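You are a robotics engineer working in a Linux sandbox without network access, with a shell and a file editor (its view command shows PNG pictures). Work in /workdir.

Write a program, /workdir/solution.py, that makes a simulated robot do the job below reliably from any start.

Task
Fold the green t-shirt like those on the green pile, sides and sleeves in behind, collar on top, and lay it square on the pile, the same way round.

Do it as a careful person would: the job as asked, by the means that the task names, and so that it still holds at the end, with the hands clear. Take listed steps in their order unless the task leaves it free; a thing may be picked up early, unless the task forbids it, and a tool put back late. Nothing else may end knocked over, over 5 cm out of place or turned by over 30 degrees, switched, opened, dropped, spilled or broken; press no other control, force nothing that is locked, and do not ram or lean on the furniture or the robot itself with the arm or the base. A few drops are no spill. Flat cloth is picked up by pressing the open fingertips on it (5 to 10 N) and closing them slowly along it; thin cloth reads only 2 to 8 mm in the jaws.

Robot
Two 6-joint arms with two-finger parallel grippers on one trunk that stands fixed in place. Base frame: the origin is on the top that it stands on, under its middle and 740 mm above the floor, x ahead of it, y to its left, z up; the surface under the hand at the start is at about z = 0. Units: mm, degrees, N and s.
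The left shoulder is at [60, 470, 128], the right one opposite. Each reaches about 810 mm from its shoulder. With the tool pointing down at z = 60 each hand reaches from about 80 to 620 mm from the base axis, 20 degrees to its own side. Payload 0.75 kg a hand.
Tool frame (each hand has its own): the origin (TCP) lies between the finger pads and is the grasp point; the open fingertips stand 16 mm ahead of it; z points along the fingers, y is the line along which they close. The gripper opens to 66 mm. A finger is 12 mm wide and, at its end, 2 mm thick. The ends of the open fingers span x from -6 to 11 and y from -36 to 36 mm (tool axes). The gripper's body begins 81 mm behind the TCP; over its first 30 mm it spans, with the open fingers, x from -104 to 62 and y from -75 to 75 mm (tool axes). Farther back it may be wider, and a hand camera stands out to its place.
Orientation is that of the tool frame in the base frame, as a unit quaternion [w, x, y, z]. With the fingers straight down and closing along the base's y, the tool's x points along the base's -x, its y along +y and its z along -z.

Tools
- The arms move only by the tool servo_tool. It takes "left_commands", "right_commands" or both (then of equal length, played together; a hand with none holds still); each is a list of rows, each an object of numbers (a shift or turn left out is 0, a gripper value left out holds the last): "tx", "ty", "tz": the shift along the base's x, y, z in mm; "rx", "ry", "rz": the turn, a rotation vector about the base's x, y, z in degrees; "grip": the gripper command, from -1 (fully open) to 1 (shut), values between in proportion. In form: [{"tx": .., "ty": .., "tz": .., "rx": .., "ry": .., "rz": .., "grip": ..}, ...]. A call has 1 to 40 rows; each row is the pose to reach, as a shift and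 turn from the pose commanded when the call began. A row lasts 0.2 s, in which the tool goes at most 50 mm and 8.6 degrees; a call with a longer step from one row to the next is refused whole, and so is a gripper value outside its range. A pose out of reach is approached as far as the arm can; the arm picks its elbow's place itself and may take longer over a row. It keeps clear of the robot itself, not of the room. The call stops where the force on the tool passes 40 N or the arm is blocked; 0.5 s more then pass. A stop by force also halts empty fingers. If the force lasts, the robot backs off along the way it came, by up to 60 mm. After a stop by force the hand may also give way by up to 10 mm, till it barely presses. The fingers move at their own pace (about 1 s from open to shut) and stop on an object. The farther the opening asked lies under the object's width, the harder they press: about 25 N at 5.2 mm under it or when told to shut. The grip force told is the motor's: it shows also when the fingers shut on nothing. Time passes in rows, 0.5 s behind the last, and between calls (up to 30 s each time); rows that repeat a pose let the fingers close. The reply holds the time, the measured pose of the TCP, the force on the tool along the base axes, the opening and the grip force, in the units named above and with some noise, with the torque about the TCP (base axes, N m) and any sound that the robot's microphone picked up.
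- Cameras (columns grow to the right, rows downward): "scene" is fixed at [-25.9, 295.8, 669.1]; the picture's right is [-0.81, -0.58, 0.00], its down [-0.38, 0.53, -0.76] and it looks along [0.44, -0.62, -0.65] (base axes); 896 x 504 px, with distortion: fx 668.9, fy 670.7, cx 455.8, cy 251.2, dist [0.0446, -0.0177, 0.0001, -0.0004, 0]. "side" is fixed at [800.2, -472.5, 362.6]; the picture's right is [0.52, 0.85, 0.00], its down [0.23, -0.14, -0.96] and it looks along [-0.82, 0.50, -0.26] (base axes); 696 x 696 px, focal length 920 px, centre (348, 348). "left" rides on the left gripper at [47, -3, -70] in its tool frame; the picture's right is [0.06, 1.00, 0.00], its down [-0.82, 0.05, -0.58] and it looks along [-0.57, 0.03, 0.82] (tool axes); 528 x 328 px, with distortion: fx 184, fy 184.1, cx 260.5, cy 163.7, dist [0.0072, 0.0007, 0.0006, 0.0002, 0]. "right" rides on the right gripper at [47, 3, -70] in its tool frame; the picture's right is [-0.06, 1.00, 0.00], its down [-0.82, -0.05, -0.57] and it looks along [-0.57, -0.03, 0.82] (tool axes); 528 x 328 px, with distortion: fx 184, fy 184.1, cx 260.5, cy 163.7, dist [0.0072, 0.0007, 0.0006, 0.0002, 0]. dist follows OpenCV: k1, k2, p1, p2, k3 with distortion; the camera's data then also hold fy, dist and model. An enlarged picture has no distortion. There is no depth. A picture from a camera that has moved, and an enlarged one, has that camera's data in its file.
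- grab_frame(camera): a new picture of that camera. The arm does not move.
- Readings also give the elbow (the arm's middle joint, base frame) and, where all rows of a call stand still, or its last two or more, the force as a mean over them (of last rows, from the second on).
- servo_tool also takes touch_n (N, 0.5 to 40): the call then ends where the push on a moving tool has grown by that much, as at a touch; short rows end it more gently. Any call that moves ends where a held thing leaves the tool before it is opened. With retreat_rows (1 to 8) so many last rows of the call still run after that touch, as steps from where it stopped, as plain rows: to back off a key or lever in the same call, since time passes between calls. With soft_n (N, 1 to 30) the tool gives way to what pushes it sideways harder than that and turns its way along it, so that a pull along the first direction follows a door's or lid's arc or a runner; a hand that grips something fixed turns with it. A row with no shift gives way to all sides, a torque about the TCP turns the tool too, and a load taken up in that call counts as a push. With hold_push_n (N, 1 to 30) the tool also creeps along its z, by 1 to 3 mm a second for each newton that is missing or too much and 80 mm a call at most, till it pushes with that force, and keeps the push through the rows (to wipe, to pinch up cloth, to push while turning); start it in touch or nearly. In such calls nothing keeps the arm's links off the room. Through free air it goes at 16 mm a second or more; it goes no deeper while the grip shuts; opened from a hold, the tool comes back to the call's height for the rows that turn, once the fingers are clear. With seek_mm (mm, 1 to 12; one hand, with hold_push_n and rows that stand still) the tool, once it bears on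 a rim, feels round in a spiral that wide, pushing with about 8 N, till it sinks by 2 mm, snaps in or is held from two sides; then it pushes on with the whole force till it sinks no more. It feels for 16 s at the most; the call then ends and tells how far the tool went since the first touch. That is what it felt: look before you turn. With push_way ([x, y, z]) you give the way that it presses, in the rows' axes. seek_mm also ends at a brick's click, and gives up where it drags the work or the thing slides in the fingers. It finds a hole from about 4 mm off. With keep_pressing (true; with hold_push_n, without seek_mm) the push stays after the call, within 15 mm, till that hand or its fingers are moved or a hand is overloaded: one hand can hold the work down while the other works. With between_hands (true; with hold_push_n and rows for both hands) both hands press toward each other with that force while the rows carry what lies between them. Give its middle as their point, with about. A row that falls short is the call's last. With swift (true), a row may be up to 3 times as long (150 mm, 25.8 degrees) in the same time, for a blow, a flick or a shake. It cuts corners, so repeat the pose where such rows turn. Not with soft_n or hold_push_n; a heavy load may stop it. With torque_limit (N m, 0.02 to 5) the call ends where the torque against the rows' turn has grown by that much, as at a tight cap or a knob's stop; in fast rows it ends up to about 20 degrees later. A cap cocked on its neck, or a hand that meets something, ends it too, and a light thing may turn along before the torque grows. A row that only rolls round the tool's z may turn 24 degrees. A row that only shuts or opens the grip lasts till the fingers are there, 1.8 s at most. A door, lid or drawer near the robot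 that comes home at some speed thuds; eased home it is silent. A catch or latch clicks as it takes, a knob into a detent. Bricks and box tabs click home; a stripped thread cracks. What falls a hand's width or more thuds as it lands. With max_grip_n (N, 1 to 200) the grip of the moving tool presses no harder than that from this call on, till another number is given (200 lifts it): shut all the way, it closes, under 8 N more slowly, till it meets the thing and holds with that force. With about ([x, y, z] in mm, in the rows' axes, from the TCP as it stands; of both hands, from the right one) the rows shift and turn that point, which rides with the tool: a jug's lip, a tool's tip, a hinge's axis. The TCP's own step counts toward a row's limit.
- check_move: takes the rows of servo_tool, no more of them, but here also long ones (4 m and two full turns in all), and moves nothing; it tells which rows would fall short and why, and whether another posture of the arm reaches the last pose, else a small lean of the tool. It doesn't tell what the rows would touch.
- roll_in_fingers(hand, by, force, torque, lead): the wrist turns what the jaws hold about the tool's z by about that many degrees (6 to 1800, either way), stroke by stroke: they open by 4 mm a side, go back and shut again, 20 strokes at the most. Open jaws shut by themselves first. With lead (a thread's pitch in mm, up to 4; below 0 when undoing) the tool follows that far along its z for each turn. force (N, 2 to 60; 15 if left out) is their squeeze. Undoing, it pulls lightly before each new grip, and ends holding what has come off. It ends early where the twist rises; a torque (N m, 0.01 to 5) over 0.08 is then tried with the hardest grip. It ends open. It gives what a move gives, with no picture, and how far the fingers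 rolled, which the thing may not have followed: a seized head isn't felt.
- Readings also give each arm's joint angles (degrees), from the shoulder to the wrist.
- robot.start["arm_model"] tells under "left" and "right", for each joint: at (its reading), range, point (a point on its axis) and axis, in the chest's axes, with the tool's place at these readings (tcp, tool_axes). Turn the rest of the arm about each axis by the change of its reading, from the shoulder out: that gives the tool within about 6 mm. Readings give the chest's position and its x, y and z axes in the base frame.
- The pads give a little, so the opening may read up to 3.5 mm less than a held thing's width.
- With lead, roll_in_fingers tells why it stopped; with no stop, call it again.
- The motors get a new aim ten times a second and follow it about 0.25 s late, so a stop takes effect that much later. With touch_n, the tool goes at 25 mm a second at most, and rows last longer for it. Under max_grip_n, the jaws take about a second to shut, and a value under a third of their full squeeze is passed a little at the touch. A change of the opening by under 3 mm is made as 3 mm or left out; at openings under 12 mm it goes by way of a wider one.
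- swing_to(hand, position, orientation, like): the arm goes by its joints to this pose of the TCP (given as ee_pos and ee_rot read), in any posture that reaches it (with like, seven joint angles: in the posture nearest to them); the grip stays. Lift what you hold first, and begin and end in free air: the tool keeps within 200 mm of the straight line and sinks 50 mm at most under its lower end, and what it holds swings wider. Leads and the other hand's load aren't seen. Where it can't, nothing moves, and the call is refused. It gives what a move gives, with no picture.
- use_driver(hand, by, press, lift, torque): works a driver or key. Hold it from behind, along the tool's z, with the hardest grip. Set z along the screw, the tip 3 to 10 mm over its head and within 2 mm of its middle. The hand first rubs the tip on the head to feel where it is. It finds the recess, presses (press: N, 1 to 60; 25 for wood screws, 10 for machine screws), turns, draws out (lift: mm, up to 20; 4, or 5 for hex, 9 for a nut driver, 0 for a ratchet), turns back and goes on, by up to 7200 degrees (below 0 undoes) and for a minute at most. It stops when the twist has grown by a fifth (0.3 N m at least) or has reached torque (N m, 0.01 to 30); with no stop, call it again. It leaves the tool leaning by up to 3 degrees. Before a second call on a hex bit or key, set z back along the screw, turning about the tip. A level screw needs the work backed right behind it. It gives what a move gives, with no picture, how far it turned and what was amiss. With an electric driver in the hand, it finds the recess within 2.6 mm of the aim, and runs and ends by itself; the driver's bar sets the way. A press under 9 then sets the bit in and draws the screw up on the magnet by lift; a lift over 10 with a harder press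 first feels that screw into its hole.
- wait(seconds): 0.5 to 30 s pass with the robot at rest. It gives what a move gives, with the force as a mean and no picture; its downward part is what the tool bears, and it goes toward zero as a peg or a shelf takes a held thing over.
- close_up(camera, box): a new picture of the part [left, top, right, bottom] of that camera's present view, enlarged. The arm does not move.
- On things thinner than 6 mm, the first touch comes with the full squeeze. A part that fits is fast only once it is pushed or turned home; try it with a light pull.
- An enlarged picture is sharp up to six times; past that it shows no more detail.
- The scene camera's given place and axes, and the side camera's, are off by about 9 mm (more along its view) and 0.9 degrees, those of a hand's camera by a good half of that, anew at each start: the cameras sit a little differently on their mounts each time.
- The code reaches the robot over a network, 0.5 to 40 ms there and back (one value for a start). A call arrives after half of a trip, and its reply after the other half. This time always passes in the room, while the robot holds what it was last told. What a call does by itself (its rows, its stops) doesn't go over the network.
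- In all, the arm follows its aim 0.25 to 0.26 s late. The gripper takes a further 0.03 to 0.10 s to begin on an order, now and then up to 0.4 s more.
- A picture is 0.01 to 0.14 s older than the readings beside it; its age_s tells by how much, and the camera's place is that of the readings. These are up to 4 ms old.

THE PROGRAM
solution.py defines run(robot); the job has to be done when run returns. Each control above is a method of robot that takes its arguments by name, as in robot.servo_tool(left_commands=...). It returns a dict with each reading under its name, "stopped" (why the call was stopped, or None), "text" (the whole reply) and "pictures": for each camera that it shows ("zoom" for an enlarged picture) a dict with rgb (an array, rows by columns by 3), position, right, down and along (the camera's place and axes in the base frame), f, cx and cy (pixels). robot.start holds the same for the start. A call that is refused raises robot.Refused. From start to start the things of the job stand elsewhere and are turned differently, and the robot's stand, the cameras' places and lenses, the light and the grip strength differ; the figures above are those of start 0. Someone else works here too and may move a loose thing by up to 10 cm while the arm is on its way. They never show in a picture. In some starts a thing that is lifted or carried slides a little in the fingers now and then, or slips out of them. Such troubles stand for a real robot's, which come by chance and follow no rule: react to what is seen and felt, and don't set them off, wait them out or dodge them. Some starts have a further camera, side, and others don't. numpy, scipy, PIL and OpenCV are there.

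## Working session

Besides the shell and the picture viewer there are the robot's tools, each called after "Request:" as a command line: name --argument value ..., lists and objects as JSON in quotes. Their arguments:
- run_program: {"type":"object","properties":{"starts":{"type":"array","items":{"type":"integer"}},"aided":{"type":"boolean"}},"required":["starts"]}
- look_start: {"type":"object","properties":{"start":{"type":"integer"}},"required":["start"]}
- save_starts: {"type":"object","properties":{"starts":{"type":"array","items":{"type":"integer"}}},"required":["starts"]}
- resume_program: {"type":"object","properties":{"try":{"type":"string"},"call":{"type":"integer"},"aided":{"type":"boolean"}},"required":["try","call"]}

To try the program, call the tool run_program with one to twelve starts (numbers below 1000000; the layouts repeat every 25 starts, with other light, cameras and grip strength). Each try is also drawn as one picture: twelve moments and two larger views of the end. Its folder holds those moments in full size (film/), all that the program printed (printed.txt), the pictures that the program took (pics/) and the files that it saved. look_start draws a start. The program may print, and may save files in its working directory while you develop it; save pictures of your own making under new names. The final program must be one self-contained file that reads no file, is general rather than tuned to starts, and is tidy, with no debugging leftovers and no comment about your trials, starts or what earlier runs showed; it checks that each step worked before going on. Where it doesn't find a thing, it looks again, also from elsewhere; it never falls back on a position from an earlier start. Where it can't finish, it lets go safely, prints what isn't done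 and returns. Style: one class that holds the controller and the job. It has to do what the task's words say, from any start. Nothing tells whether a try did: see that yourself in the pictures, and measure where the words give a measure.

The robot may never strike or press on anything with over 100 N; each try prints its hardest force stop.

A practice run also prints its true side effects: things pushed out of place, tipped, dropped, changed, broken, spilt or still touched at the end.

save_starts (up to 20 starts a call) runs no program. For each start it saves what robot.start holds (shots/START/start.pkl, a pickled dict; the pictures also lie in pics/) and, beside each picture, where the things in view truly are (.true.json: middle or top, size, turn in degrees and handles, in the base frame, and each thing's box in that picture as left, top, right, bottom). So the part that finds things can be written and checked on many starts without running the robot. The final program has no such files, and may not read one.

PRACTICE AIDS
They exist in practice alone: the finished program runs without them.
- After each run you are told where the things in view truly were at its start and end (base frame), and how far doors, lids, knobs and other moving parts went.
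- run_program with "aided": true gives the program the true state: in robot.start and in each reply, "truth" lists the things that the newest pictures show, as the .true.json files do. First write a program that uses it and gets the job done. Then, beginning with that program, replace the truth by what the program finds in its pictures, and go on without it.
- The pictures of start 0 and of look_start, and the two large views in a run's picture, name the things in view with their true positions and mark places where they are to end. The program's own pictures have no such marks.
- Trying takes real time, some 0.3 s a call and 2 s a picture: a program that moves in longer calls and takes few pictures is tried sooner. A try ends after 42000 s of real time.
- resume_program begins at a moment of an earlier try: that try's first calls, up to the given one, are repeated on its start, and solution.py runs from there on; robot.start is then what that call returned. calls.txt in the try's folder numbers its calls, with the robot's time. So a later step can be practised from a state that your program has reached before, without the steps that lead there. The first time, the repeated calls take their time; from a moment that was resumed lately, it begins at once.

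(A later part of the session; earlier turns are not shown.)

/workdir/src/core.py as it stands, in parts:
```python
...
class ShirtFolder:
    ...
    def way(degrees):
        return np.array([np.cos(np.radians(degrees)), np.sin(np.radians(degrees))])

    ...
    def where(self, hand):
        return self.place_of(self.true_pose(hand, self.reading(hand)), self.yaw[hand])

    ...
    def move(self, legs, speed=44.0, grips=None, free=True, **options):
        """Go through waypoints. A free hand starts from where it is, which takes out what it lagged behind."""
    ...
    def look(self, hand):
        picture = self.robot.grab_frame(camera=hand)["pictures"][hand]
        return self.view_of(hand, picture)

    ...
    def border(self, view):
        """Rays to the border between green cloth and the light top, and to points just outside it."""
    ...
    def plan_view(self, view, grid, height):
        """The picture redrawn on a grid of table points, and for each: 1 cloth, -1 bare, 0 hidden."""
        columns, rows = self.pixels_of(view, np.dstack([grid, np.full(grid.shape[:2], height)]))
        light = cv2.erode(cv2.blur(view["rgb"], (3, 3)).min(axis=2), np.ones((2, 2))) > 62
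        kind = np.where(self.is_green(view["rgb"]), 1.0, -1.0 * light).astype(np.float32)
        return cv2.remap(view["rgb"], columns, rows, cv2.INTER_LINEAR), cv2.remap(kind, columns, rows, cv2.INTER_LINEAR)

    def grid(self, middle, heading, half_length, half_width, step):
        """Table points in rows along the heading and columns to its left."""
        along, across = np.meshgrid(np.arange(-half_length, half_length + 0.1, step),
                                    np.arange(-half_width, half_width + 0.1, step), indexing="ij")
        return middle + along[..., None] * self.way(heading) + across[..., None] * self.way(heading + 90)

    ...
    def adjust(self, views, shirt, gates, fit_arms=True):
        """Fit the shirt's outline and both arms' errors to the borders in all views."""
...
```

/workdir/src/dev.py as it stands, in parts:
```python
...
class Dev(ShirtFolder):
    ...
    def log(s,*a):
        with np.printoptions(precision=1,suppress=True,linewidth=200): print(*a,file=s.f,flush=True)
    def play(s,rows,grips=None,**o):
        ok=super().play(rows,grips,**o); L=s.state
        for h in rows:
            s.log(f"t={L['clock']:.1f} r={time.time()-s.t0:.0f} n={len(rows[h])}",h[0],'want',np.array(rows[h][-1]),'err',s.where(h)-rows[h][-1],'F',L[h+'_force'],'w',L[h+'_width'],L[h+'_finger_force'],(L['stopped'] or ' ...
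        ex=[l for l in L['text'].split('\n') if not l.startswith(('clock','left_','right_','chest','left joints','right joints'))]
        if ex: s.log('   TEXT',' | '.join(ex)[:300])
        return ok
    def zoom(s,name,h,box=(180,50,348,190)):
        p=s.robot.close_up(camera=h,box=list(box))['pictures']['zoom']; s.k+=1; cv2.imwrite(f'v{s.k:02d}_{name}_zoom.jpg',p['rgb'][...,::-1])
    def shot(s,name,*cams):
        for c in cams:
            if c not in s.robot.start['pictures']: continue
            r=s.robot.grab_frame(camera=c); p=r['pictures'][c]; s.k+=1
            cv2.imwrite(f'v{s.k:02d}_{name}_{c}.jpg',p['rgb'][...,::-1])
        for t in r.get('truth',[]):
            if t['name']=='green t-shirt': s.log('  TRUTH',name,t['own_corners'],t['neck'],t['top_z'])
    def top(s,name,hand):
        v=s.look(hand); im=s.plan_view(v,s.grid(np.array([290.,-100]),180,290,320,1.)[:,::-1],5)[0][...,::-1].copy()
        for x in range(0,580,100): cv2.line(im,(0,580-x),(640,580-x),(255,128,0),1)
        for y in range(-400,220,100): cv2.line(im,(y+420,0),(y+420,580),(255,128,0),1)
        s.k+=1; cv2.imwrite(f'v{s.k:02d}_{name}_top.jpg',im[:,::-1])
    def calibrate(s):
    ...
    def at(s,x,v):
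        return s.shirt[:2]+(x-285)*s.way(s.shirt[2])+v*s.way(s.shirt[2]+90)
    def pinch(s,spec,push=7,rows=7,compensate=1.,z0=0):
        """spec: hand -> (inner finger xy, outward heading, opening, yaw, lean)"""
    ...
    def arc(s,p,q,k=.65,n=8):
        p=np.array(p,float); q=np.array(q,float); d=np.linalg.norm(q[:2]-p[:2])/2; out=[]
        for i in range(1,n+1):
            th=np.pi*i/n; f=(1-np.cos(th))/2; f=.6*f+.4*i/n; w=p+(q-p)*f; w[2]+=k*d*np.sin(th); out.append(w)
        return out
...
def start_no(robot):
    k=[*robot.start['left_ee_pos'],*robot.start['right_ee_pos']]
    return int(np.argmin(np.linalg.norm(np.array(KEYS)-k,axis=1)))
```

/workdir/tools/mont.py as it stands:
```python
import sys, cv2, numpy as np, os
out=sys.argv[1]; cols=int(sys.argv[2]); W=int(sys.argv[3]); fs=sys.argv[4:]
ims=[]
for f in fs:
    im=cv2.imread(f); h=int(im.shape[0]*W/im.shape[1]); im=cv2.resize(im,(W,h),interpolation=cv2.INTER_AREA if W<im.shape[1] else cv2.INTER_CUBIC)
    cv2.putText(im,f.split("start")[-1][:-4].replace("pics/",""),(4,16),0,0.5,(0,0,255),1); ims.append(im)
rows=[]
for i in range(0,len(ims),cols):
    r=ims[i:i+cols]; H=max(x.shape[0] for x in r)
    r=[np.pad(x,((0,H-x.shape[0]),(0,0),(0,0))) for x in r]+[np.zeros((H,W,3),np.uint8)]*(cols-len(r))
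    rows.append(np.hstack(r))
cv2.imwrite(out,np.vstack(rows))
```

```bash
cd /workdir; cat >> src/dev.py <<'EOF'

class Dev2(Dev):
    def overview(s,name,extra=('scene',)):
        s.move({'right':[[130,-100,284,0,0,0]]},grips={'right':66}); s.top(name,'right'); s.shot(name,*extra)
    def top(s,name,hand,mid=(290.,-100),z=8):
        v=s.view=s.look(hand); im=s.plan_view(v,s.grid(np.array(mid),180,290,320,1.)[:,::-1],z)[0][...,::-1].copy()
        for x in range(-200,800,100): r=int(mid[0]+290-x); cv2.line(im,(0,r),(640,r),(255,128,0),1)
        for y in range(-500,700,100): c=int(y-mid[1]+320); cv2.line(im,(c,0),(c,580),(255,128,0),1)
        s.k+=1; cv2.imwrite(f'v{s.k:02d}_{name}_top.jpg',im[:,::-1])
    def refit(s):
        s.view['border']=s.border(s.view); s.shirt=s.adjust([s.view],s.shirt,(20,10,6),fit_arms=False); s.log('refit',s.shirt[:3],s.view['fit'])
    def edges(s,view,mid,heading,z,hl=280,hw=160):
        g=s.grid(np.array(mid,float),heading,hl,hw,2.); m=(s.plan_view(view,g,z)[1]>0.3).astype(np.uint8)
        n,lab=cv2.connectedComponents(m); m=lab==lab[m.shape[0]//2,m.shape[1]//2]
        al=np.arange(-hl,hl+.1,2.); ac=np.arange(-hw,hw+.1,2.)
        A=np.where(m,al[:,None],np.nan); C=np.where(m,ac[None],np.nan)
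        return al,np.fmin.reduce(C,1),np.fmax.reduce(C,1),ac,np.fmin.reduce(A,0),np.fmax.reduce(A,0)
    def fling(s,h,sg,x,v,o,out,k,rows,lean,F=95,zend=14,yawf=1.,go=25):
        hd=s.shirt[2]; y0=(out-90)*sg+hd; b=s.pinch({h:(s.at(x,v*sg),hd+out*sg,o,y0,[0,0])},rows=5)[h]
        e=np.r_[s.at(x,sg*(2*F-v)),zend,y0+2*yawf*(hd-y0),0,sg*lean]
        A=s.arc(b,e,k,n=24); R=[A[i].copy() for i in np.linspace(0,24,rows+1).round().astype(int)[1:]-1]
        tot=np.linalg.norm(e[3:]-b[3:])
        R+=[e.copy() for _ in range(max(1,int(np.ceil(tot/24))-rows))]
        for i,r in enumerate(R): r[3:]=b[3:]+(e[3:]-b[3:])*min(1,24*(i+1)/max(tot,1))
        s.play({h:R},swift=True)
        return e
    def let_go(s,h,e,away,opening=36,lean=(0,0)):
        s.play({h:[e,e,e]+[e+np.r_[np.array(away)*f,0,np.array(lean)*f] for f in (.3,.6,1)]+[e+np.r_[away,0,lean]+[0,0,35,0,0,0]]},{h:opening})
EOF
cat > exp/e7.py <<'EOF'
def run(robot):
    s=Dev2(robot); var=start_no(robot)
    pile=max((t for t in robot.start['truth'] if t['name'].startswith('folded')),key=lambda t:t['middle'][2],default=None)
    s.calibrate()
    s.move({'left':[[200,300,240,0,0,0]]}); s.shot('pile','left'); s.zoom('pile','left',(150,20,380,200))
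    for t in robot.grab_frame(camera='left')['truth']:
        if t['name'].startswith('folded') and t['middle'][2]>25: pile=t
    s.log(pile)
    #          x   v   o  out  k rows yawf
    P=[(205,220,36,57,.5,3,1),(205,220,36,57,.5,2,1),(205,220,36,57,.35,2,1),(232,203,36,57,.5,2,1),
       (205,220,36,57,.5,2,0),(210,218,36,90,.5,2,1),(210,218,36,75,.5,2,1),(232,203,36,75,.35,2,1),
       (215,219,30,57,.6,2,.5),(190,232,36,75,.5,2,1)][var]
    x,v,o,out,k,rows,yawf=P
    e=s.fling('left',1,x,v,o,out,k,rows,-14,yawf=yawf); s.let_go('left',e,[0,-8,30],lean=(0,-6)); s.move({'left':[[250,100,150,0,0,0],s.PARK['left']]},grips={'left':66})
    s.overview('L'); s.refit()
    e=s.fling('right',-1,x,v,o,out,k,rows,[20,0][var%2],yawf=yawf); s.let_go('right',e,[0,15,35]); s.overview('R')
    al,lo,hi,ac,near,far=s.edges(s.view,s.at(285,0),s.shirt[2],8); s.log('lo',lo[30::20],'\nhi',hi[30::20],'\nnear',near[30:-30:8],'\nfar',far[30:-30:8])
    hem=285+np.nanmedian(far[70:90])+3; neck=285+np.nanmin(near); c=np.nanmedian((lo+hi)[100:220])/2
    h='right'; b=s.pinch({h:(s.at(hem-19,c),s.shirt[2],36,90,[0,0])},rows=5)[h]; s.zoom('hem',h)
    e=np.r_[s.at(neck+13+19,c),22,90,0,15]
    s.move({h:s.arc(b,e,[.4,.6,.8][var%3])},free=False); s.let_go(h,e,[-8,0,30]); s.move({h:[[130,-130,150,60,0,10]]}); s.overview('H',('scene','side'))
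    al,lo,hi,ac,near,far=s.edges(s.view,s.at(180,c),s.shirt[2],18); s.log('lo',lo[80:210:10],'\nhi',hi[80:210:10],'\nnear',near[30:-30:8],'\nfar',far[30:-30:8])
    nose=180+np.nanmedian(far[70:90]); c+=np.nanmedian((lo+hi)[120:180])/2; L=nose-180-np.nanmin(near); s.log('nose',nose,c,L)
    s.move({'right':[s.PARK['right']]})
    h='left'; s.move({h:[[290,100,180,90,0,-10]]}); b=s.pinch({h:(s.at(nose-28,c),s.shirt[2],60,90,[0,-14])},rows=7)[h]; s.zoom('nose',h)
    s.move({h:[b+[-15,8,60,0,0,-3],[210,-60,170,90,0,-16],[210,-10,245,90,0,-14],[230,80,300,90,0,-5]]},speed=35,free=False); s.shot('hang','scene','side')
    pc=np.array(pile['middle'][:2]); ph=pile['turn']-90 if 'turn' in pile else [v for k_,v in pile.items() if 'turn' in k_][0]-90; u=s.way(ph); yw=ph-90
    def on(a,z,lean=0): return np.r_[pc+u*(a-114.5),z,yw,-u*lean]
    s.move({h:[[200,130,300,0,0,0],on(-15,300)]},speed=35,free=False); s.shot('turned','scene','side')
    G=229-22
    s.move({h:[on(-15,42+G-15),on(40,42+G-25,5),on(110,42+G-85,15),on(170,42+50,25),on(G,42+16,25)]},speed=30,free=False); s.shot('laid','scene','side')
    e=on(G,42+16,25); s.let_go(h,e,np.r_[u*25,25],opening=50)
    s.move({h:[np.r_[pc-u*130,260,ph,0,0]]},grips={h:66}); s.top('end',h,mid=pc.round(),z=55); s.shot('end','left','scene','side')
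EOF
cat src/core.py src/dev.py exp/e7.py > solution.py; python -c "import solution"; cat shots/0/pics/000_side.true.json | head -c 900
```

```text
{"time_s": 0.0, "things": [{"name": "green t-shirt", "centre": [279.0, -100.0, 2.0], "corners": [[164.0, 153.0, 3.0], [164.0, -352.0, 3.0], [511.0, -266.0, 2.0], [510.0, 67.0, 2.0]], "top_z": 8.0, "own_corners": [[510.0, 67.0, 2.0], [511.0, -266.0, 2.0], [164.0, -352.0, 3.0], [164.0, 153.0, 3.0]], "lies_open": 1.0, "neck": [76.0, -100.0, 2.0], "box": [26, 465, 696, 696]}, {"name": "folded green t-shirt", "centre": [387.0, 282.0, 31.0], "size": [189.0, 229.0, 21.0], "yaw": 80.0, "tilt": 0, "foot_top_z": [21.0, 42.0], "box": [692, 462, 696, 474]}, {"name": "folded green t-shirt", "centre": [391.0, 295.0, 10.0], "size": [189.0, 229.0, 21.0], "yaw": 77.0, "tilt": 0, "foot_top_z": [-2.0, 22.0]}]}
```

```bash
cd /workdir; sed -i "s/t\['middle'\]/t['centre']/g; s/pile\['middle'\]/pile['centre']/g; s/ph=pile\['turn'\]-90 if .*\[0\]-90; u=/ph=pile['yaw']-90; u=/" exp/e7.py; grep -n "ph=" exp/e7.py; cat src/core.py src/dev.py exp/e7.py > solution.py; python -c "import solution"
```

```text
27:    pc=np.array(pile['centre'][:2]); ph=pile['yaw']-90; u=s.way(ph); yw=ph-90
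```

Request:
run_program --starts '[0,1,2,3,4,5,6,7,8,9]' --aided true

```text
start 0: the program ran to its end; ended at 127 s after 80 calls; force stops 0; side effects: none; picture: runs/010_start0/film.png
truly, at the start (base frame, mm): green t-shirt middle [279.0, -100.0, 2.0], its own corners (two of the hem, then the upper outer ends) [[510.0, 67.0, 2.0], [511.0, -266.0, 2.0], [164.0, -352.0, 3.0], [164.0, 153.0, 3.0]], the middle of its top edge [76.0, -100.0, 2.0], 100% lying open; folded green t-shirt middle [387.0, 282.0, 31.0], turned 80.0 degrees; folded green t-shirt middle [391.0, 295.0, 10.0], turned 77.0 degrees
truly, at the end (base frame, mm): green t-shirt middle [372.0, 284.0, 60.0], its own corners (two of the hem, then the upper outer ends) [[267.0, 220.0, 11.0], [318.0, 336.0, 43.0], [326.0, 241.0, 74.0], [343.0, 305.0, 59.0]], the middle of its top edge [277.0, 278.0, 43.0], 25% lying open; folded green t-shirt middle [387.0, 282.0, 31.0], turned 80.0 degrees; folded green t-shirt middle [391.0, 295.0, 10.0], turned 77.0 degrees

start 1: the program ran to its end; ended at 125 s after 80 calls; force stops 0; side effects: none; picture: runs/010_start1/film.png
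truly, at the start (base frame, mm): green t-shirt middle [279.0, -100.0, 2.0], its own corners (two of the hem, then the upper outer ends) [[510.0, 67.0, 2.0], [511.0, -266.0, 2.0], [164.0, -352.0, 3.0], [164.0, 153.0, 3.0]], the middle of its top edge [76.0, -100.0, 2.0], 100% lying open; folded green t-shirt middle [374.0, 284.0, 31.0], turned 107.0 degrees; folded green t-shirt middle [372.0, 287.0, 10.0], turned 104.0 degrees
truly, at the end (base frame, mm): green t-shirt middle [352.0, 270.0, 64.0], its own corners (two of the hem, then the upper outer ends) [[297.0, 209.0, 43.0], [269.0, 292.0, 43.0], [305.0, 237.0, 53.0], [311.0, 275.0, 61.0]], the middle of its top edge [279.0, 215.0, 43.0], 24% lying open; folded green t-shirt middle [374.0, 284.0, 31.0], turned 107.0 degrees; folded green t-shirt middle [372.0, 287.0, 10.0], turned 104.0 degrees

start 2: the program ran to its end; ended at 130 s after 80 calls; force stops 0; side effects: none; picture: runs/010_start2/film.png
truly, at the start (base frame, mm): green t-shirt middle [279.0, -100.0, 2.0], its own corners (two of the hem, then the upper outer ends) [[510.0, 67.0, 2.0], [510.0, -266.0, 2.0], [164.0, -352.0, 3.0], [164.0, 152.0, 3.0]], the middle of its top edge [76.0, -100.0, 2.0], 100% lying open; folded green t-shirt middle [247.0, 269.0, 31.0], turned 85.0 degrees; folded green t-shirt middle [249.0, 282.0, 10.0], turned 83.0 degrees
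truly, at the end (base frame, mm): green t-shirt middle [239.0, 262.0, 62.0], its own corners (two of the hem, then the upper outer ends) [[155.0, 182.0, 18.0], [187.0, 333.0, 43.0], [208.0, 214.0, 61.0], [215.0, 249.0, 63.0]], the middle of its top edge [154.0, 262.0, 43.0], 28% lying open; folded green t-shirt middle [247.0, 269.0, 31.0], turned 85.0 degrees; folded green t-shirt middle [249.0, 282.0, 10.0], turned 83.0 degrees

start 3: the program ran to its end; ended at 127 s after 80 calls; force stops 0; side effects: none; picture: runs/010_start3/film.png
truly, at the start (base frame, mm): green t-shirt middle [279.0, -100.0, 2.0], its own corners (two of the hem, then the upper outer ends) [[510.0, 67.0, 2.0], [511.0, -266.0, 2.0], [164.0, -352.0, 3.0], [164.0, 153.0, 3.0]], the middle of its top edge [76.0, -100.0, 2.0], 100% lying open; folded green t-shirt middle [350.0, 247.0, 31.0], turned 94.0 degrees; folded green t-shirt middle [348.0, 253.0, 10.0], turned 92.0 degrees
truly, at the end (base frame, mm): green t-shirt middle [328.0, 245.0, 60.0], its own corners (two of the hem, then the upper outer ends) [[230.0, 167.0, 27.0], [240.0, 298.0, 46.0], [311.0, 185.0, 85.0], [296.0, 265.0, 52.0]], the middle of its top edge [251.0, 220.0, 44.0], 26% lying open; folded green t-shirt middle [350.0, 247.0, 31.0], turned 94.0 degrees; folded green t-shirt middle [348.0, 253.0, 10.0], turned 92.0 degrees

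start 4: the program crashed; ended at 71 s after 44 calls; force stops 0; side effects: sports tee is still touched; picture: runs/010_start4/film.png
truly, at the start (base frame, mm): green t-shirt middle [279.0, -100.0, 2.0], its own corners (two of the hem, then the upper outer ends) [[510.0, 67.0, 2.0], [510.0, -266.0, 2.0], [164.0, -352.0, 3.0], [164.0, 152.0, 3.0]], the middle of its top edge [76.0, -100.0, 2.0], 100% lying open; folded green t-shirt middle [359.0, 368.0, 31.0], turned 90.0 degrees; folded green t-shirt middle [360.0, 377.0, 10.0], turned 88.0 degrees
truly, at the end (base frame, mm): green t-shirt middle [281.0, -135.0, 5.0], its own corners (two of the hem, then the upper outer ends) [[507.0, -18.0, 7.0], [512.0, -266.0, 2.0], [170.0, -355.0, 6.0], [180.0, -132.0, 33.0]], the middle of its top edge [79.0, -106.0, 2.0], 79% lying open; folded green t-shirt middle [359.0, 368.0, 31.0], turned 90.0 degrees; folded green t-shirt middle [360.0, 377.0, 10.0], turned 88.0 degrees
Traceback (most recent call last):
  File "solution.py", line 435, in run
    e=s.fling('right',-1,x,v,o,out,k,rows,[20,0][var%2],yawf=yawf); s.let_go('right',e,[0,15,35]); s.overview('R')
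  File "solution.py", line 416, in fling
    s.play({h:R},swift=True)
    ~~~~~~^^^^^^^^^^^^^^^^^^
  File "solution.py", line 333, in play
    ok=super().play(rows,grips,**o); L=s.state
  File "solution.py", line 146, in play
    self.state = self.robot.servo_tool(**commands, **options)
                 ~~~~~~~~~~~~~~~~~~~~~^^^^^^^^^^^^^^^^^^^^^^^
Refused: row 1 steps farther than a row can; nothing moved

start 5: the program ran to its end; ended at 126 s after 80 calls; force stops 0; side effects: none; picture: runs/010_start5/film.png
truly, at the start (base frame, mm): green t-shirt middle [279.0, -100.0, 2.0], its own corners (two of the hem, then the upper outer ends) [[510.0, 67.0, 2.0], [510.0, -266.0, 2.0], [164.0, -352.0, 3.0], [164.0, 152.0, 3.0]], the middle of its top edge [76.0, -100.0, 2.0], 100% lying open; folded green t-shirt middle [359.0, 378.0, 31.0], turned 93.0 degrees; folded green t-shirt middle [358.0, 385.0, 10.0], turned 91.0 degrees
truly, at the end (base frame, mm): green t-shirt middle [356.0, 376.0, 62.0], its own corners (two of the hem, then the upper outer ends) [[284.0, 319.0, 43.0], [278.0, 387.0, 43.0], [351.0, 371.0, 82.0], [357.0, 404.0, 54.0]], the middle of its top edge [268.0, 341.0, 46.0], 21% lying open; folded green t-shirt middle [359.0, 378.0, 31.0], turned 93.0 degrees; folded green t-shirt middle [358.0, 385.0, 10.0], turned 91.0 degrees

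start 6: the program ran to its end; ended at 125 s after 80 calls; force stops 0; side effects: none; picture: runs/010_start6/film.png
truly, at the start (base frame, mm): green t-shirt middle [279.0, -100.0, 2.0], its own corners (two of the hem, then the upper outer ends) [[510.0, 67.0, 2.0], [511.0, -266.0, 2.0], [164.0, -352.0, 3.0], [164.0, 153.0, 3.0]], the middle of its top edge [76.0, -100.0, 2.0], 100% lying open; folded green t-shirt middle [317.0, 309.0, 31.0], turned 115.0 degrees; folded green t-shirt middle [315.0, 319.0, 10.0], turned 113.0 degrees
truly, at the end (base frame, mm): green t-shirt middle [304.0, 315.0, 61.0], its own corners (two of the hem, then the upper outer ends) [[207.0, 216.0, 41.0], [179.0, 347.0, 53.0], [301.0, 285.0, 70.0], [302.0, 330.0, 54.0]], the middle of its top edge [216.0, 278.0, 47.0], 25% lying open; folded green t-shirt middle [317.0, 309.0, 31.0], turned 115.0 degrees; folded green t-shirt middle [315.0, 319.0, 10.0], turned 113.0 degrees

start 7: the program ran to its end; ended at 125 s after 80 calls; force stops 0; side effects: none; picture: runs/010_start7/film.png
truly, at the start (base frame, mm): green t-shirt middle [279.0, -100.0, 2.0], its own corners (two of the hem, then the upper outer ends) [[510.0, 67.0, 2.0], [510.0, -266.0, 2.0], [164.0, -352.0, 3.0], [164.0, 152.0, 3.0]], the middle of its top edge [76.0, -100.0, 2.0], 100% lying open; folded green t-shirt middle [357.0, 386.0, 31.0], turned 81.0 degrees; folded green t-shirt middle [360.0, 399.0, 10.0], turned 79.0 degrees
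truly, at the end (base frame, mm): green t-shirt middle [365.0, 382.0, 60.0], its own corners (two of the hem, then the upper outer ends) [[243.0, 303.0, 34.0], [279.0, 484.0, 48.0], [344.0, 440.0, 53.0], [353.0, 346.0, 47.0]], the middle of its top edge [292.0, 397.0, 43.0], 28% lying open; folded green t-shirt middle [357.0, 386.0, 31.0], turned 81.0 degrees; folded green t-shirt middle [360.0, 399.0, 10.0], turned 79.0 degrees

start 8: the program crashed; ended at 55 s after 35 calls; force stops 0; side effects: sports tee is still touched; picture: runs/010_start8/film.png
truly, at the start (base frame, mm): green t-shirt middle [279.0, -100.0, 2.0], its own corners (two of the hem, then the upper outer ends) [[510.0, 67.0, 2.0], [510.0, -266.0, 2.0], [164.0, -352.0, 3.0], [164.0, 152.0, 3.0]], the middle of its top edge [76.0, -100.0, 2.0], 100% lying open; folded green t-shirt middle [349.0, 352.0, 31.0], turned 113.0 degrees; folded green t-shirt middle [346.0, 361.0, 10.0], turned 111.0 degrees
truly, at the end (base frame, mm): green t-shirt middle [280.0, -99.0, 2.0], its own corners (two of the hem, then the upper outer ends) [[511.0, 67.0, 2.0], [510.0, -267.0, 2.0], [163.0, -351.0, 2.0], [172.0, 153.0, 2.0]], the middle of its top edge [78.0, -97.0, 2.0], 100% lying open; folded green t-shirt middle [349.0, 352.0, 31.0], turned 113.0 degrees; folded green t-shirt middle [346.0, 361.0, 10.0], turned 111.0 degrees
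Traceback (most recent call last):
  File "solution.py", line 433, in run
    e=s.fling('left',1,x,v,o,out,k,rows,-14,yawf=yawf); s.let_go('left',e,[0,-8,30],lean=(0,-6)); s.move({'left':[[250,100,150,0,0,0],s.PARK['left']]},grips={'left':66})
  File "solution.py", line 416, in fling
    s.play({h:R},swift=True)
    ~~~~~~^^^^^^^^^^^^^^^^^^
  File "solution.py", line 333, in play
    ok=super().play(rows,grips,**o); L=s.state
  File "solution.py", line 146, in play
    self.state = self.robot.servo_tool(**commands, **options)
                 ~~~~~~~~~~~~~~~~~~~~~^^^^^^^^^^^^^^^^^^^^^^^
Refused: row 1 steps farther than a row can; nothing moved

start 9: the program crashed; ended at 56 s after 35 calls; force stops 0; side effects: sports tee is still touched; picture: runs/010_start9/film.png
truly, at the start (base frame, mm): green t-shirt middle [279.0, -100.0, 2.0], its own corners (two of the hem, then the upper outer ends) [[510.0, 67.0, 2.0], [510.0, -266.0, 2.0], [164.0, -352.0, 3.0], [164.0, 152.0, 3.0]], the middle of its top edge [76.0, -100.0, 2.0], 100% lying open; folded green t-shirt middle [271.0, 291.0, 31.0], turned 74.0 degrees; folded green t-shirt middle [276.0, 298.0, 10.0], turned 71.0 degrees
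truly, at the end (base frame, mm): green t-shirt middle [278.0, -96.0, 2.0], its own corners (two of the hem, then the upper outer ends) [[512.0, 67.0, 2.0], [507.0, -266.0, 2.0], [160.0, -346.0, 2.0], [168.0, 152.0, 6.0]], the middle of its top edge [77.0, -92.0, 2.0], 100% lying open; folded green t-shirt middle [271.0, 291.0, 31.0], turned 74.0 degrees; folded green t-shirt middle [276.0, 298.0, 10.0], turned 71.0 degrees
Traceback (most recent call last):
  File "solution.py", line 433, in run
    e=s.fling('left',1,x,v,o,out,k,rows,-14,yawf=yawf); s.let_go('left',e,[0,-8,30],lean=(0,-6)); s.move({'left':[[250,100,150,0,0,0],s.PARK['left']]},grips={'left':66})
  File "solution.py", line 416, in fling
    s.play({h:R},swift=True)
    ~~~~~~^^^^^^^^^^^^^^^^^^
  File "solution.py", line 333, in play
    ok=super().play(rows,grips,**o); L=s.state
  File "solution.py", line 146, in play
    self.state = self.robot.servo_tool(**commands, **options)
                 ~~~~~~~~~~~~~~~~~~~~~^^^^^^^^^^^^^^^^^^^^^^^
Refused: row 1 steps farther than a row can; nothing moved
```

```bash
cd /workdir; python tools/mont.py view/m.png 4 400 $(for i in 0 1 2 3; do ls runs/010_start$i/v*{L,R,H,end}_top.jpg | sort; done)
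```

```text
(no output)
```

View /workdir/view/m.png

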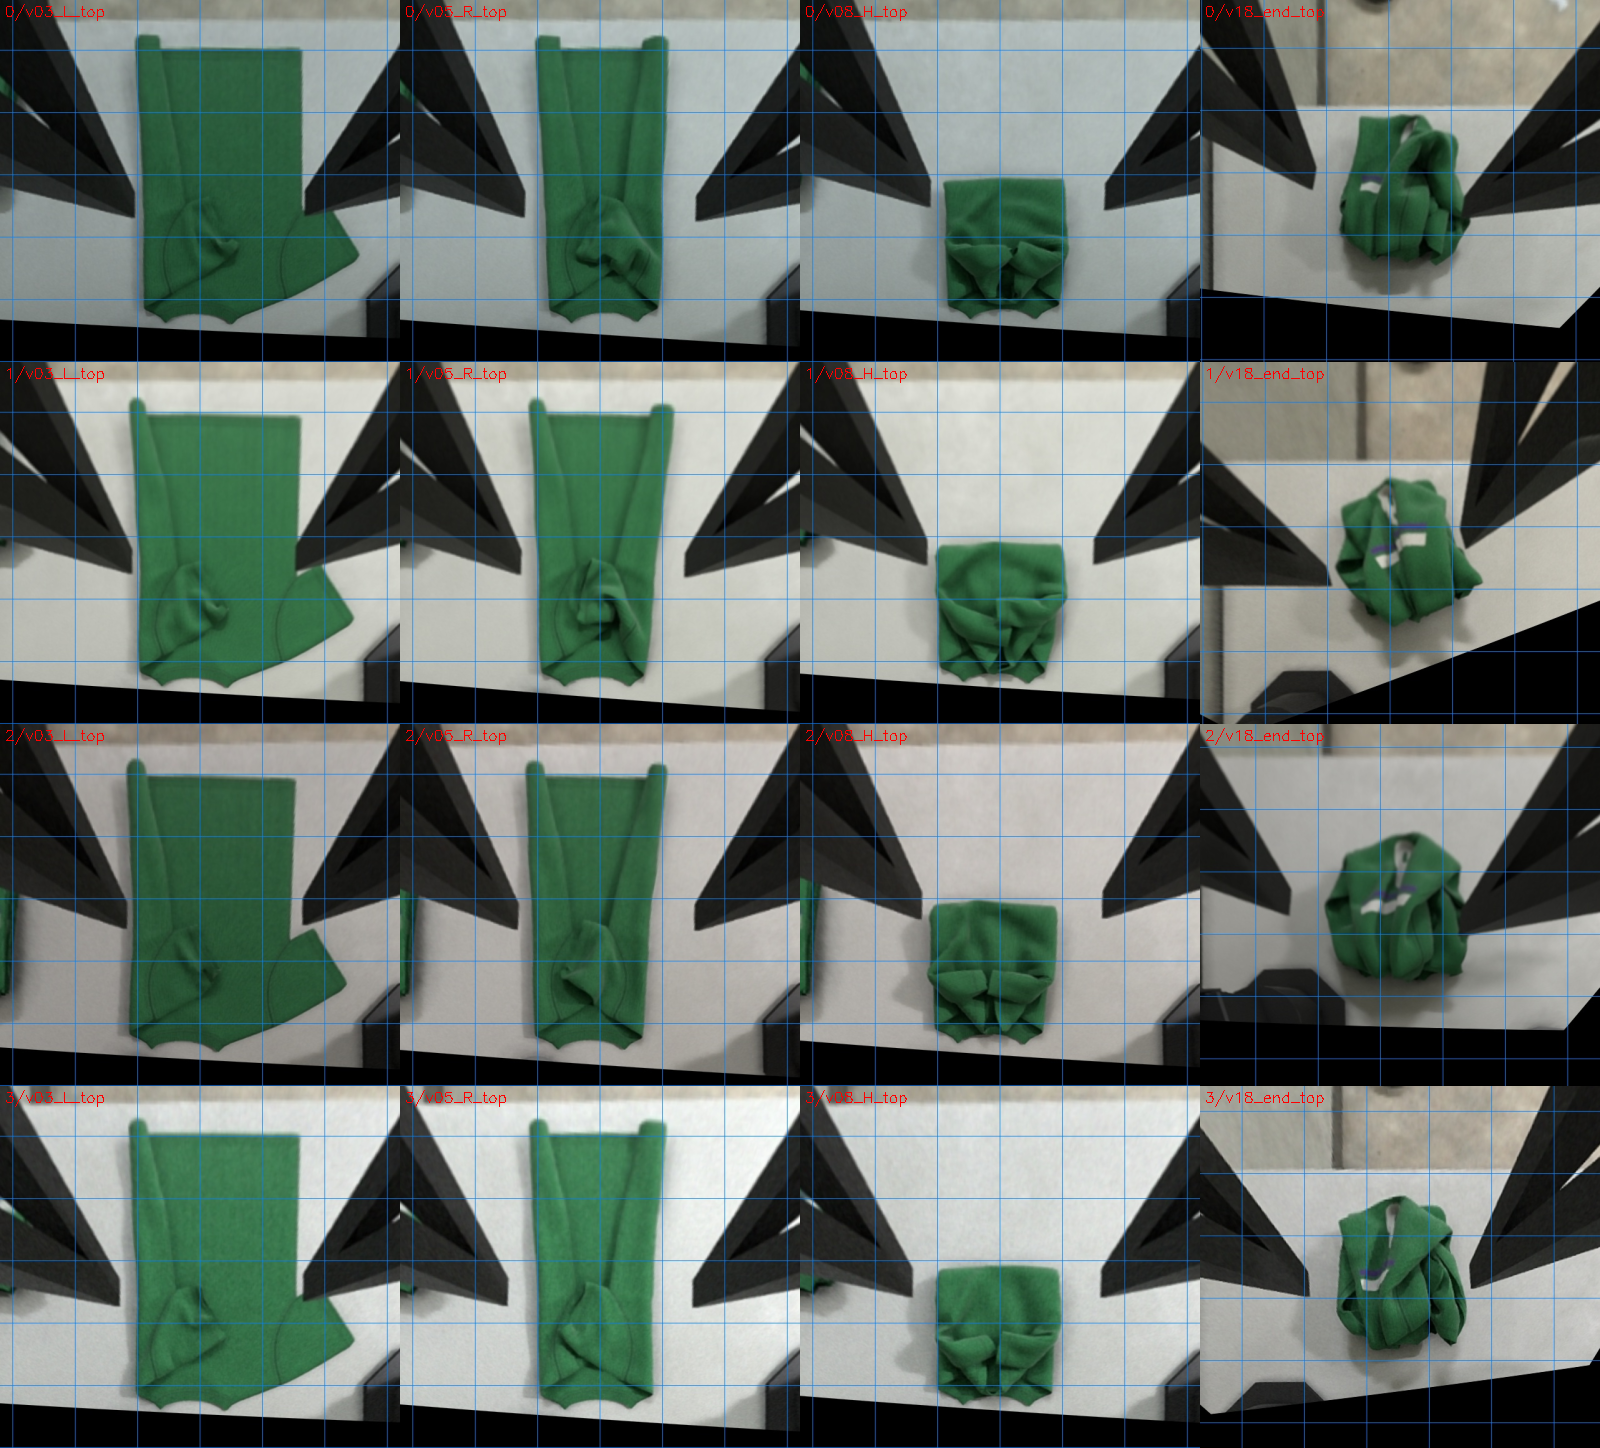

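```bash
cd /workdir; python tools/mont.py view/m.png 4 420 runs/010_start[03]/v*{H,hang,turned,laid}_side.jpg runs/010_start3/v*{hem,nose}_zoom.jpg runs/010_start[03]/v*pile_zoom.jpg; grep -v TRUTH runs/010_start3/log.txt | tail -32 | cut -c1-200
```

```text
t=69.6 r=226 n=3 r want [ 239.5 -308.6    6.    32.3   -0.     0. ] err [ 0.5 -1.  -0.8  0.4  0.   0.2] F [0.1, -0.4, 2.2] w 36.0 0.1 
t=72.3 r=272 n=11 r want [ 231.5 -295.9    6.    32.3    0.     0. ] err [ 2.  -3.8 -5.9 -0.   0.2  0.3] F [0.8, -3.4, 8.3] w 3.0 21.1 
t=73.6 r=297 n=3 r want [232.5 -77.4  14.  -33.7   0.    0. ] err [-0.9 -5.9  1.5  0.9 -0.1 -1.2] F [-1.1, -6.1, 1.2] w 2.9 20.9 
t=75.9 r=326 n=7 r want [232.5 -62.4  84.  -33.7   0.    0. ] err [  0.   -6.1 -10.6   0.2  -0.5  -2.3] F [1.0, -0.2, -2.4] w 35.8 0.0 
t=77.7 r=328 n=6 r want [ 130. -100.  284.    0.    0.    0.] err [ 3.3  8.4  4.1 -0.7 -0.8  0.2] F [0.5, 0.3, -1.1] w 65.9 0.0 
lo [  42.  -96.  -94.  -90.  -90.  -94.  -94.  -96. -100. -104. -108. -110.   nan] 
hi [ 48.  84.  86.  88.  88.  90.  92.  96.  98. 100. 102. 102.  nan] 
near [  96. -204. -214. -214. -208. -206. -206. -208. -212. -222. -212. -206.    6.] 
far [236. 238. 218. 216. 214. 216. 216. 218. 214. 214. 216. 220. 234.]
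t=80.6 r=332 n=15 r want [503.3 -94.7  28.   90.    0.    0. ] err [-51.7  -2.7 138.9 -10.9  -3.2  -0.2] F [-3.1, -2.2, -0.5] w 35.8 0.1 
   TEXT right hand out of reach, approached as far as the arm can: row 11 (row 11: the arm is stretched; short by 17.0 mm and 4.0 degrees)
t=83.7 r=334 n=12 r want [503.3 -94.7   6.   90.    0.    0. ] err [-2.8 -0.5  1.8  0.4  0.1  0.5] F [0.7, 2.0, 1.6] w 35.8 0.0 
t=86.5 r=375 n=11 r want [488.3 -94.5   6.   90.    0.    0. ] err [ 3.3 -1.8 -7.6  0.3  0.8  0.9] F [6.3, 5.3, 9.3] w 2.6 20.9 
t=90.3 r=455 n=15 r want [ 95.3 -89.7  22.   90.    0.   15. ] err [ 1.4 -2.8  9.6  0.4  0.7  0.4] F [0.4, 0.4, 1.1] w 2.4 21.3 
t=92.6 r=482 n=7 r want [ 87.3 -89.7  87.   90.    0.   15. ] err [ 1.4 -7.3 -3.1  0.6  0.4 -0.9] F [0.5, 0.2, -2.8] w 36.5 0.0 
t=93.9 r=484 n=4 r want [ 130. -130.  150.   60.    0.   10.] err [-3.1  1.6  1.3  0.5  1.  -0.5] F [-0.3, 0.1, -3.1] w 36.5 0.0 
t=96.1 r=486 n=8 r want [ 130. -100.  284.    0.    0.    0.] err [ 4.6  2.2  5.7 -0.5  1.6 -0.5] F [-0.8, -4.9, -3.1] w 65.9 0.1 
lo [  nan  -70.  -90.  -90.  -92.  -92.  -98. -102. -102. -100.  -98.  -88.   nan] 
hi [nan 62. 86. 86. 86. 86. 90. 88. 90. 90. 88. 68. nan] 
near [   4.  -92. -102. -110. -100.  -96.  -96.  -98. -100. -108. -100.  -92.   nan] 
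far [ 86. 102. 102. 102. 104. 104. 102. 104. 102. 100.  98.  98.  nan]
nose 284.0 -6.0 214.0
t=98.7 r=490 n=9 r want [ 300. -420.  280.   20.    0.    0.] err [-3.5  1.6  1.3 -0.7 -0.8  1.1] F [-2.7, -0.2, -1.8] w 65.9 0.0 
t=102.2 r=493 n=15 l want [290. 100. 180.  90.   0. -10.] err [-1.9  6.3 -4.2 -0.4 -0.7  2.4] F [-2.9, 4.6, -2.0] w 65.8 0.0 
t=104.3 r=495 n=8 l want [286.2 -97.1  28.   90.    0.  -14. ] err [ 1.5 -2.5  2.5  0.5  0.4 -0.3] F [0.8, -1.7, 2.3] w 59.7 0.0 
t=105.3 r=507 n=2 l want [286.2 -97.1   6.   90.    0.  -14. ] err [-0.1  0.3 -0.1  0.2  0.3 -0.5] F [1.1, -1.9, 2.8] w 59.7 0.1 
t=108.4 r=618 n=13 l want [259.2 -96.7   6.   90.    0.  -14. ] err [ 6.3 -3.5 -2.8  0.1  0.6 -1.5] F [4.3, -6.0, 8.1] w 7.7 3.2 
t=111.8 r=708 n=14 l want [230.  80. 300.  90.   0.  -5.] err [-1.7 -6.9 -8.2 -0.  -0.7  1.3] F [0.5, -0.5, -3.8] w 3.0 19.7 
t=117.3 r=810 n=24 l want [220.8 238.  300.  -86.    0.    0. ] err [-1.8 -6.   3.2 -0.2 -1.4  1.7] F [1.4, -3.9, 2.4] w 3.0 20.0 
t=120.9 r=895 n=15 l want [442.3 253.5  58.  -86.  -24.9  -1.7] err [-7.3 -1.9  1.6 -0.2 -1.7  1.6] F [-6.8, 2.7, -1.2] w 3.0 19.3 
t=123.6 r=942 n=7 l want [467.2 255.2 118.  -86.  -24.9  -1.7] err [-5.  -1.6 -1.  -0.8 -1.7  1.8] F [-7.9, 3.9, -1.8] w 50.6 0.1 
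t=126.7 r=945 n=13 l want [220.3 237.9 260.    4.    0.    0. ] err [ 5.2 -1.5  4.6 -0.2  0.2  1.9] F [2.4, -3.9, 2.7] w 65.4 0.1 
```

View /workdir/view/m.png

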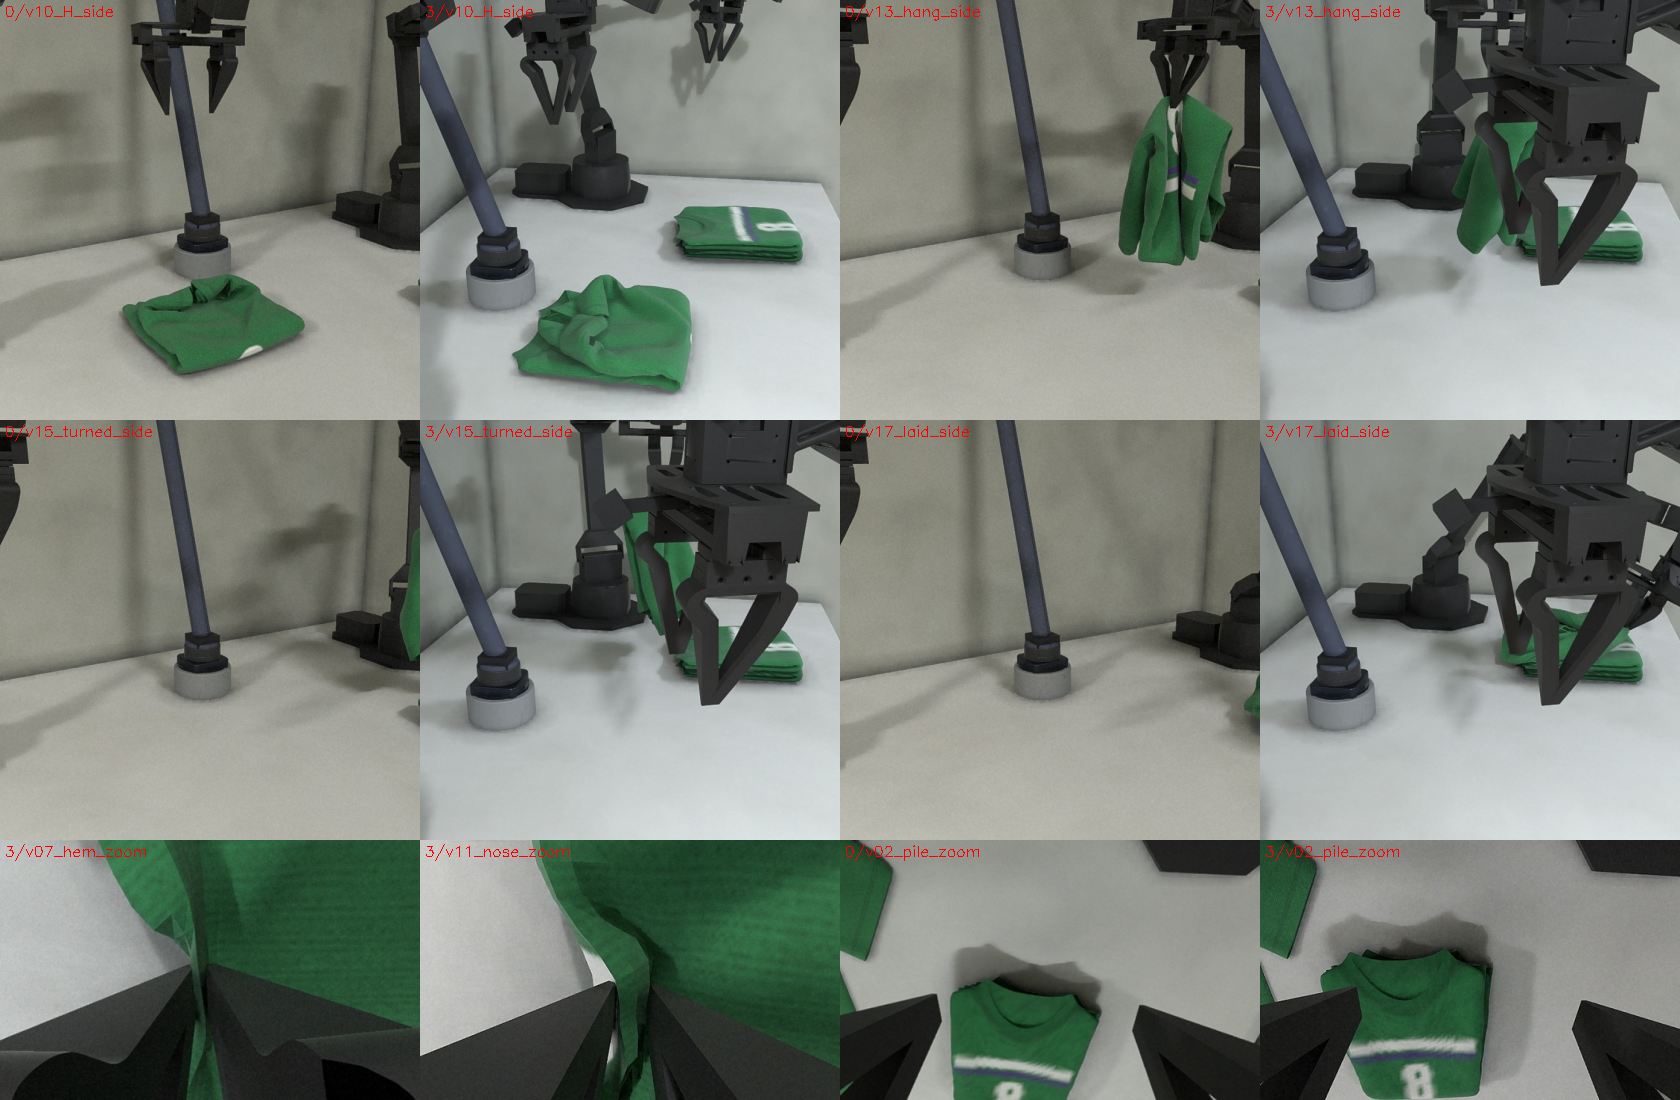

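```bash
cd /workdir; python tools/mont.py view/m.png 6 280 $(for i in 5 6 7; do ls runs/010_start$i/v*{L,R}_top.jpg | sort; done); cat exp/e4.py | head -40; for i in 0 1 3 4 5; do echo == $i; grep -n "TEXT" runs/007_start$i/log.txt | cut -c1-260; done; grep -h TRUTH runs/010_start[0-7]/log.txt | grep " R "
```

```text
def run(robot):
    s=Dev(robot); key=robot.start['left_ee_pos'][1]
    var={44.3:'A',-1.8:'B',35.0:'C',2.2:'D',14.3:'E'}[key]
    s.calibrate(); F=95
    def one(h,x,v,o,name,lean=25):
        sg=np.sign(v); b=s.pinch({h:(s.at(x,v),90*sg,o,0,[0,0])}); s.shot(name+'pinch',h)
        e=np.r_[s.at(x,sg*(2*F-abs(v))),14,0,0,sg*lean]; A=s.arc(b[h],e)
        s.move({h:A},speed=30,free=False); s.shot(name+'end','scene')
        s.release({h:e},{h:[0,-sg*25,40]}); s.move({h:[[130,-100,284,0,0,0]]},grips={h:66}); s.top(name,h); s.shot(name,'scene')
    if var=='A':
        one('right',205,-205,44,'sl'); one('right',480,-140,36,'hem')
    if var=='B':
        one('right',480,-125,36,'hem'); one('right',205,-190,36,'sl')
    if var=='D':
        one('right',245,-185,40,'sl')
    if var=='C':
        b=s.pinch({'left':(s.at(205,205),90,44,0,[0,0]),'right':(s.at(485,140),90,36,0,[42,0])}); s.shot('pinch','left','right')
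        e={'left':np.r_[s.at(205,2*F-205),14,0,0,-12],'right':np.r_[s.at(485,2*F-140),14,0,30,10]}
        s.move({h:s.arc(b[h],e[h]) for h in b},speed=30,free=False); s.shot('end','scene')
        s.release(e,{'left':[0,-10,40],'right':[0,-20,40]}); s.move({'left':[s.PARK['left']],'right':[[130,-100,284,0,0,0]]},grips={h:66 for h in b}); s.top('C','right'); s.shot('C','scene')
    if var=='E':
        b=s.pinch({'right':(s.at(205,205),90,44,0,[0,0]) if 0 else (s.at(195,190),90,44,0,[20,0]),'left':(s.at(480,140),90,36,0,[15,0])}); s.shot('pinch','left','right')
        c0=s.shirt[:2]; W={h:[] for h in b}
        for i in range(0,10):
            f=i/9; a=90*f; c=c0+np.array([25,-35])*np.sin(f*np.pi/2)
            for h in b:
                r=b[h][:2]-c0; W[h].append(np.r_[c+r[0]*s.way(a)+r[1]*s.way(a+90),12,a,b[h][4:]*(1-f)])
        s.move(W,speed=30,free=False); s.shot('turned','scene','side')
        e={h:W[h][-1]+[2*d,0,2,0,-25,0] for h,d in(('right',190-F),('left',140-F))}
        s.move({h:s.arc(W[h][-1],e[h]) for h in b},speed=30,free=False); s.shot('end','scene')
        s.release(e,{h:[20,0,40] for h in b}); s.move({'left':[s.PARK['left']],'right':[[130,-100,284,0,0,0]]},grips={h:66 for h in b}); s.top('E','right'); s.shot('E','scene')
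== 0
== 1
== 3
== 4
== 5
  TRUTH R [[512.0, -30.0, 8.0], [513.0, -166.0, 11.0], [165.0, -67.0, 13.0], [187.0, -128.0, 20.0]] [80.0, -104.0, 2.0] 33.0
  TRUTH R [[505.0, -5.0, 6.0], [505.0, -182.0, 11.0], [156.0, -75.0, 23.0], [177.0, -107.0, 25.0]] [74.0, -95.0, 2.0] 41.0
  TRUTH R [[508.0, -14.0, 6.0], [504.0, -189.0, 7.0], [171.0, -47.0, 21.0], [177.0, -86.0, 15.0]] [75.0, -90.0, 2.0] 37.0
  TRUTH R [[509.0, -14.0, 6.0], [509.0, -165.0, 7.0], [173.0, -48.0, 33.0], [178.0, -134.0, 12.0]] [78.0, -98.0, 2.0] 33.0
  TRUTH R [[508.0, -10.0, 6.0], [511.0, -151.0, 9.0], [176.0, -46.0, 22.0], [189.0, -134.0, 16.0]] [79.0, -102.0, 2.0] 24.0
  TRUTH R [[510.0, -14.0, 6.0], [513.0, -176.0, 10.0], [170.0, -50.0, 17.0], [187.0, -110.0, 19.0]] [79.0, -98.0, 2.0] 31.0
  TRUTH R [[512.0, -19.0, 7.0], [510.0, -162.0, 7.0], [197.0, -153.0, 21.0], [211.0, -67.0, 35.0]] [81.0, -103.0, 2.0] 38.0
```

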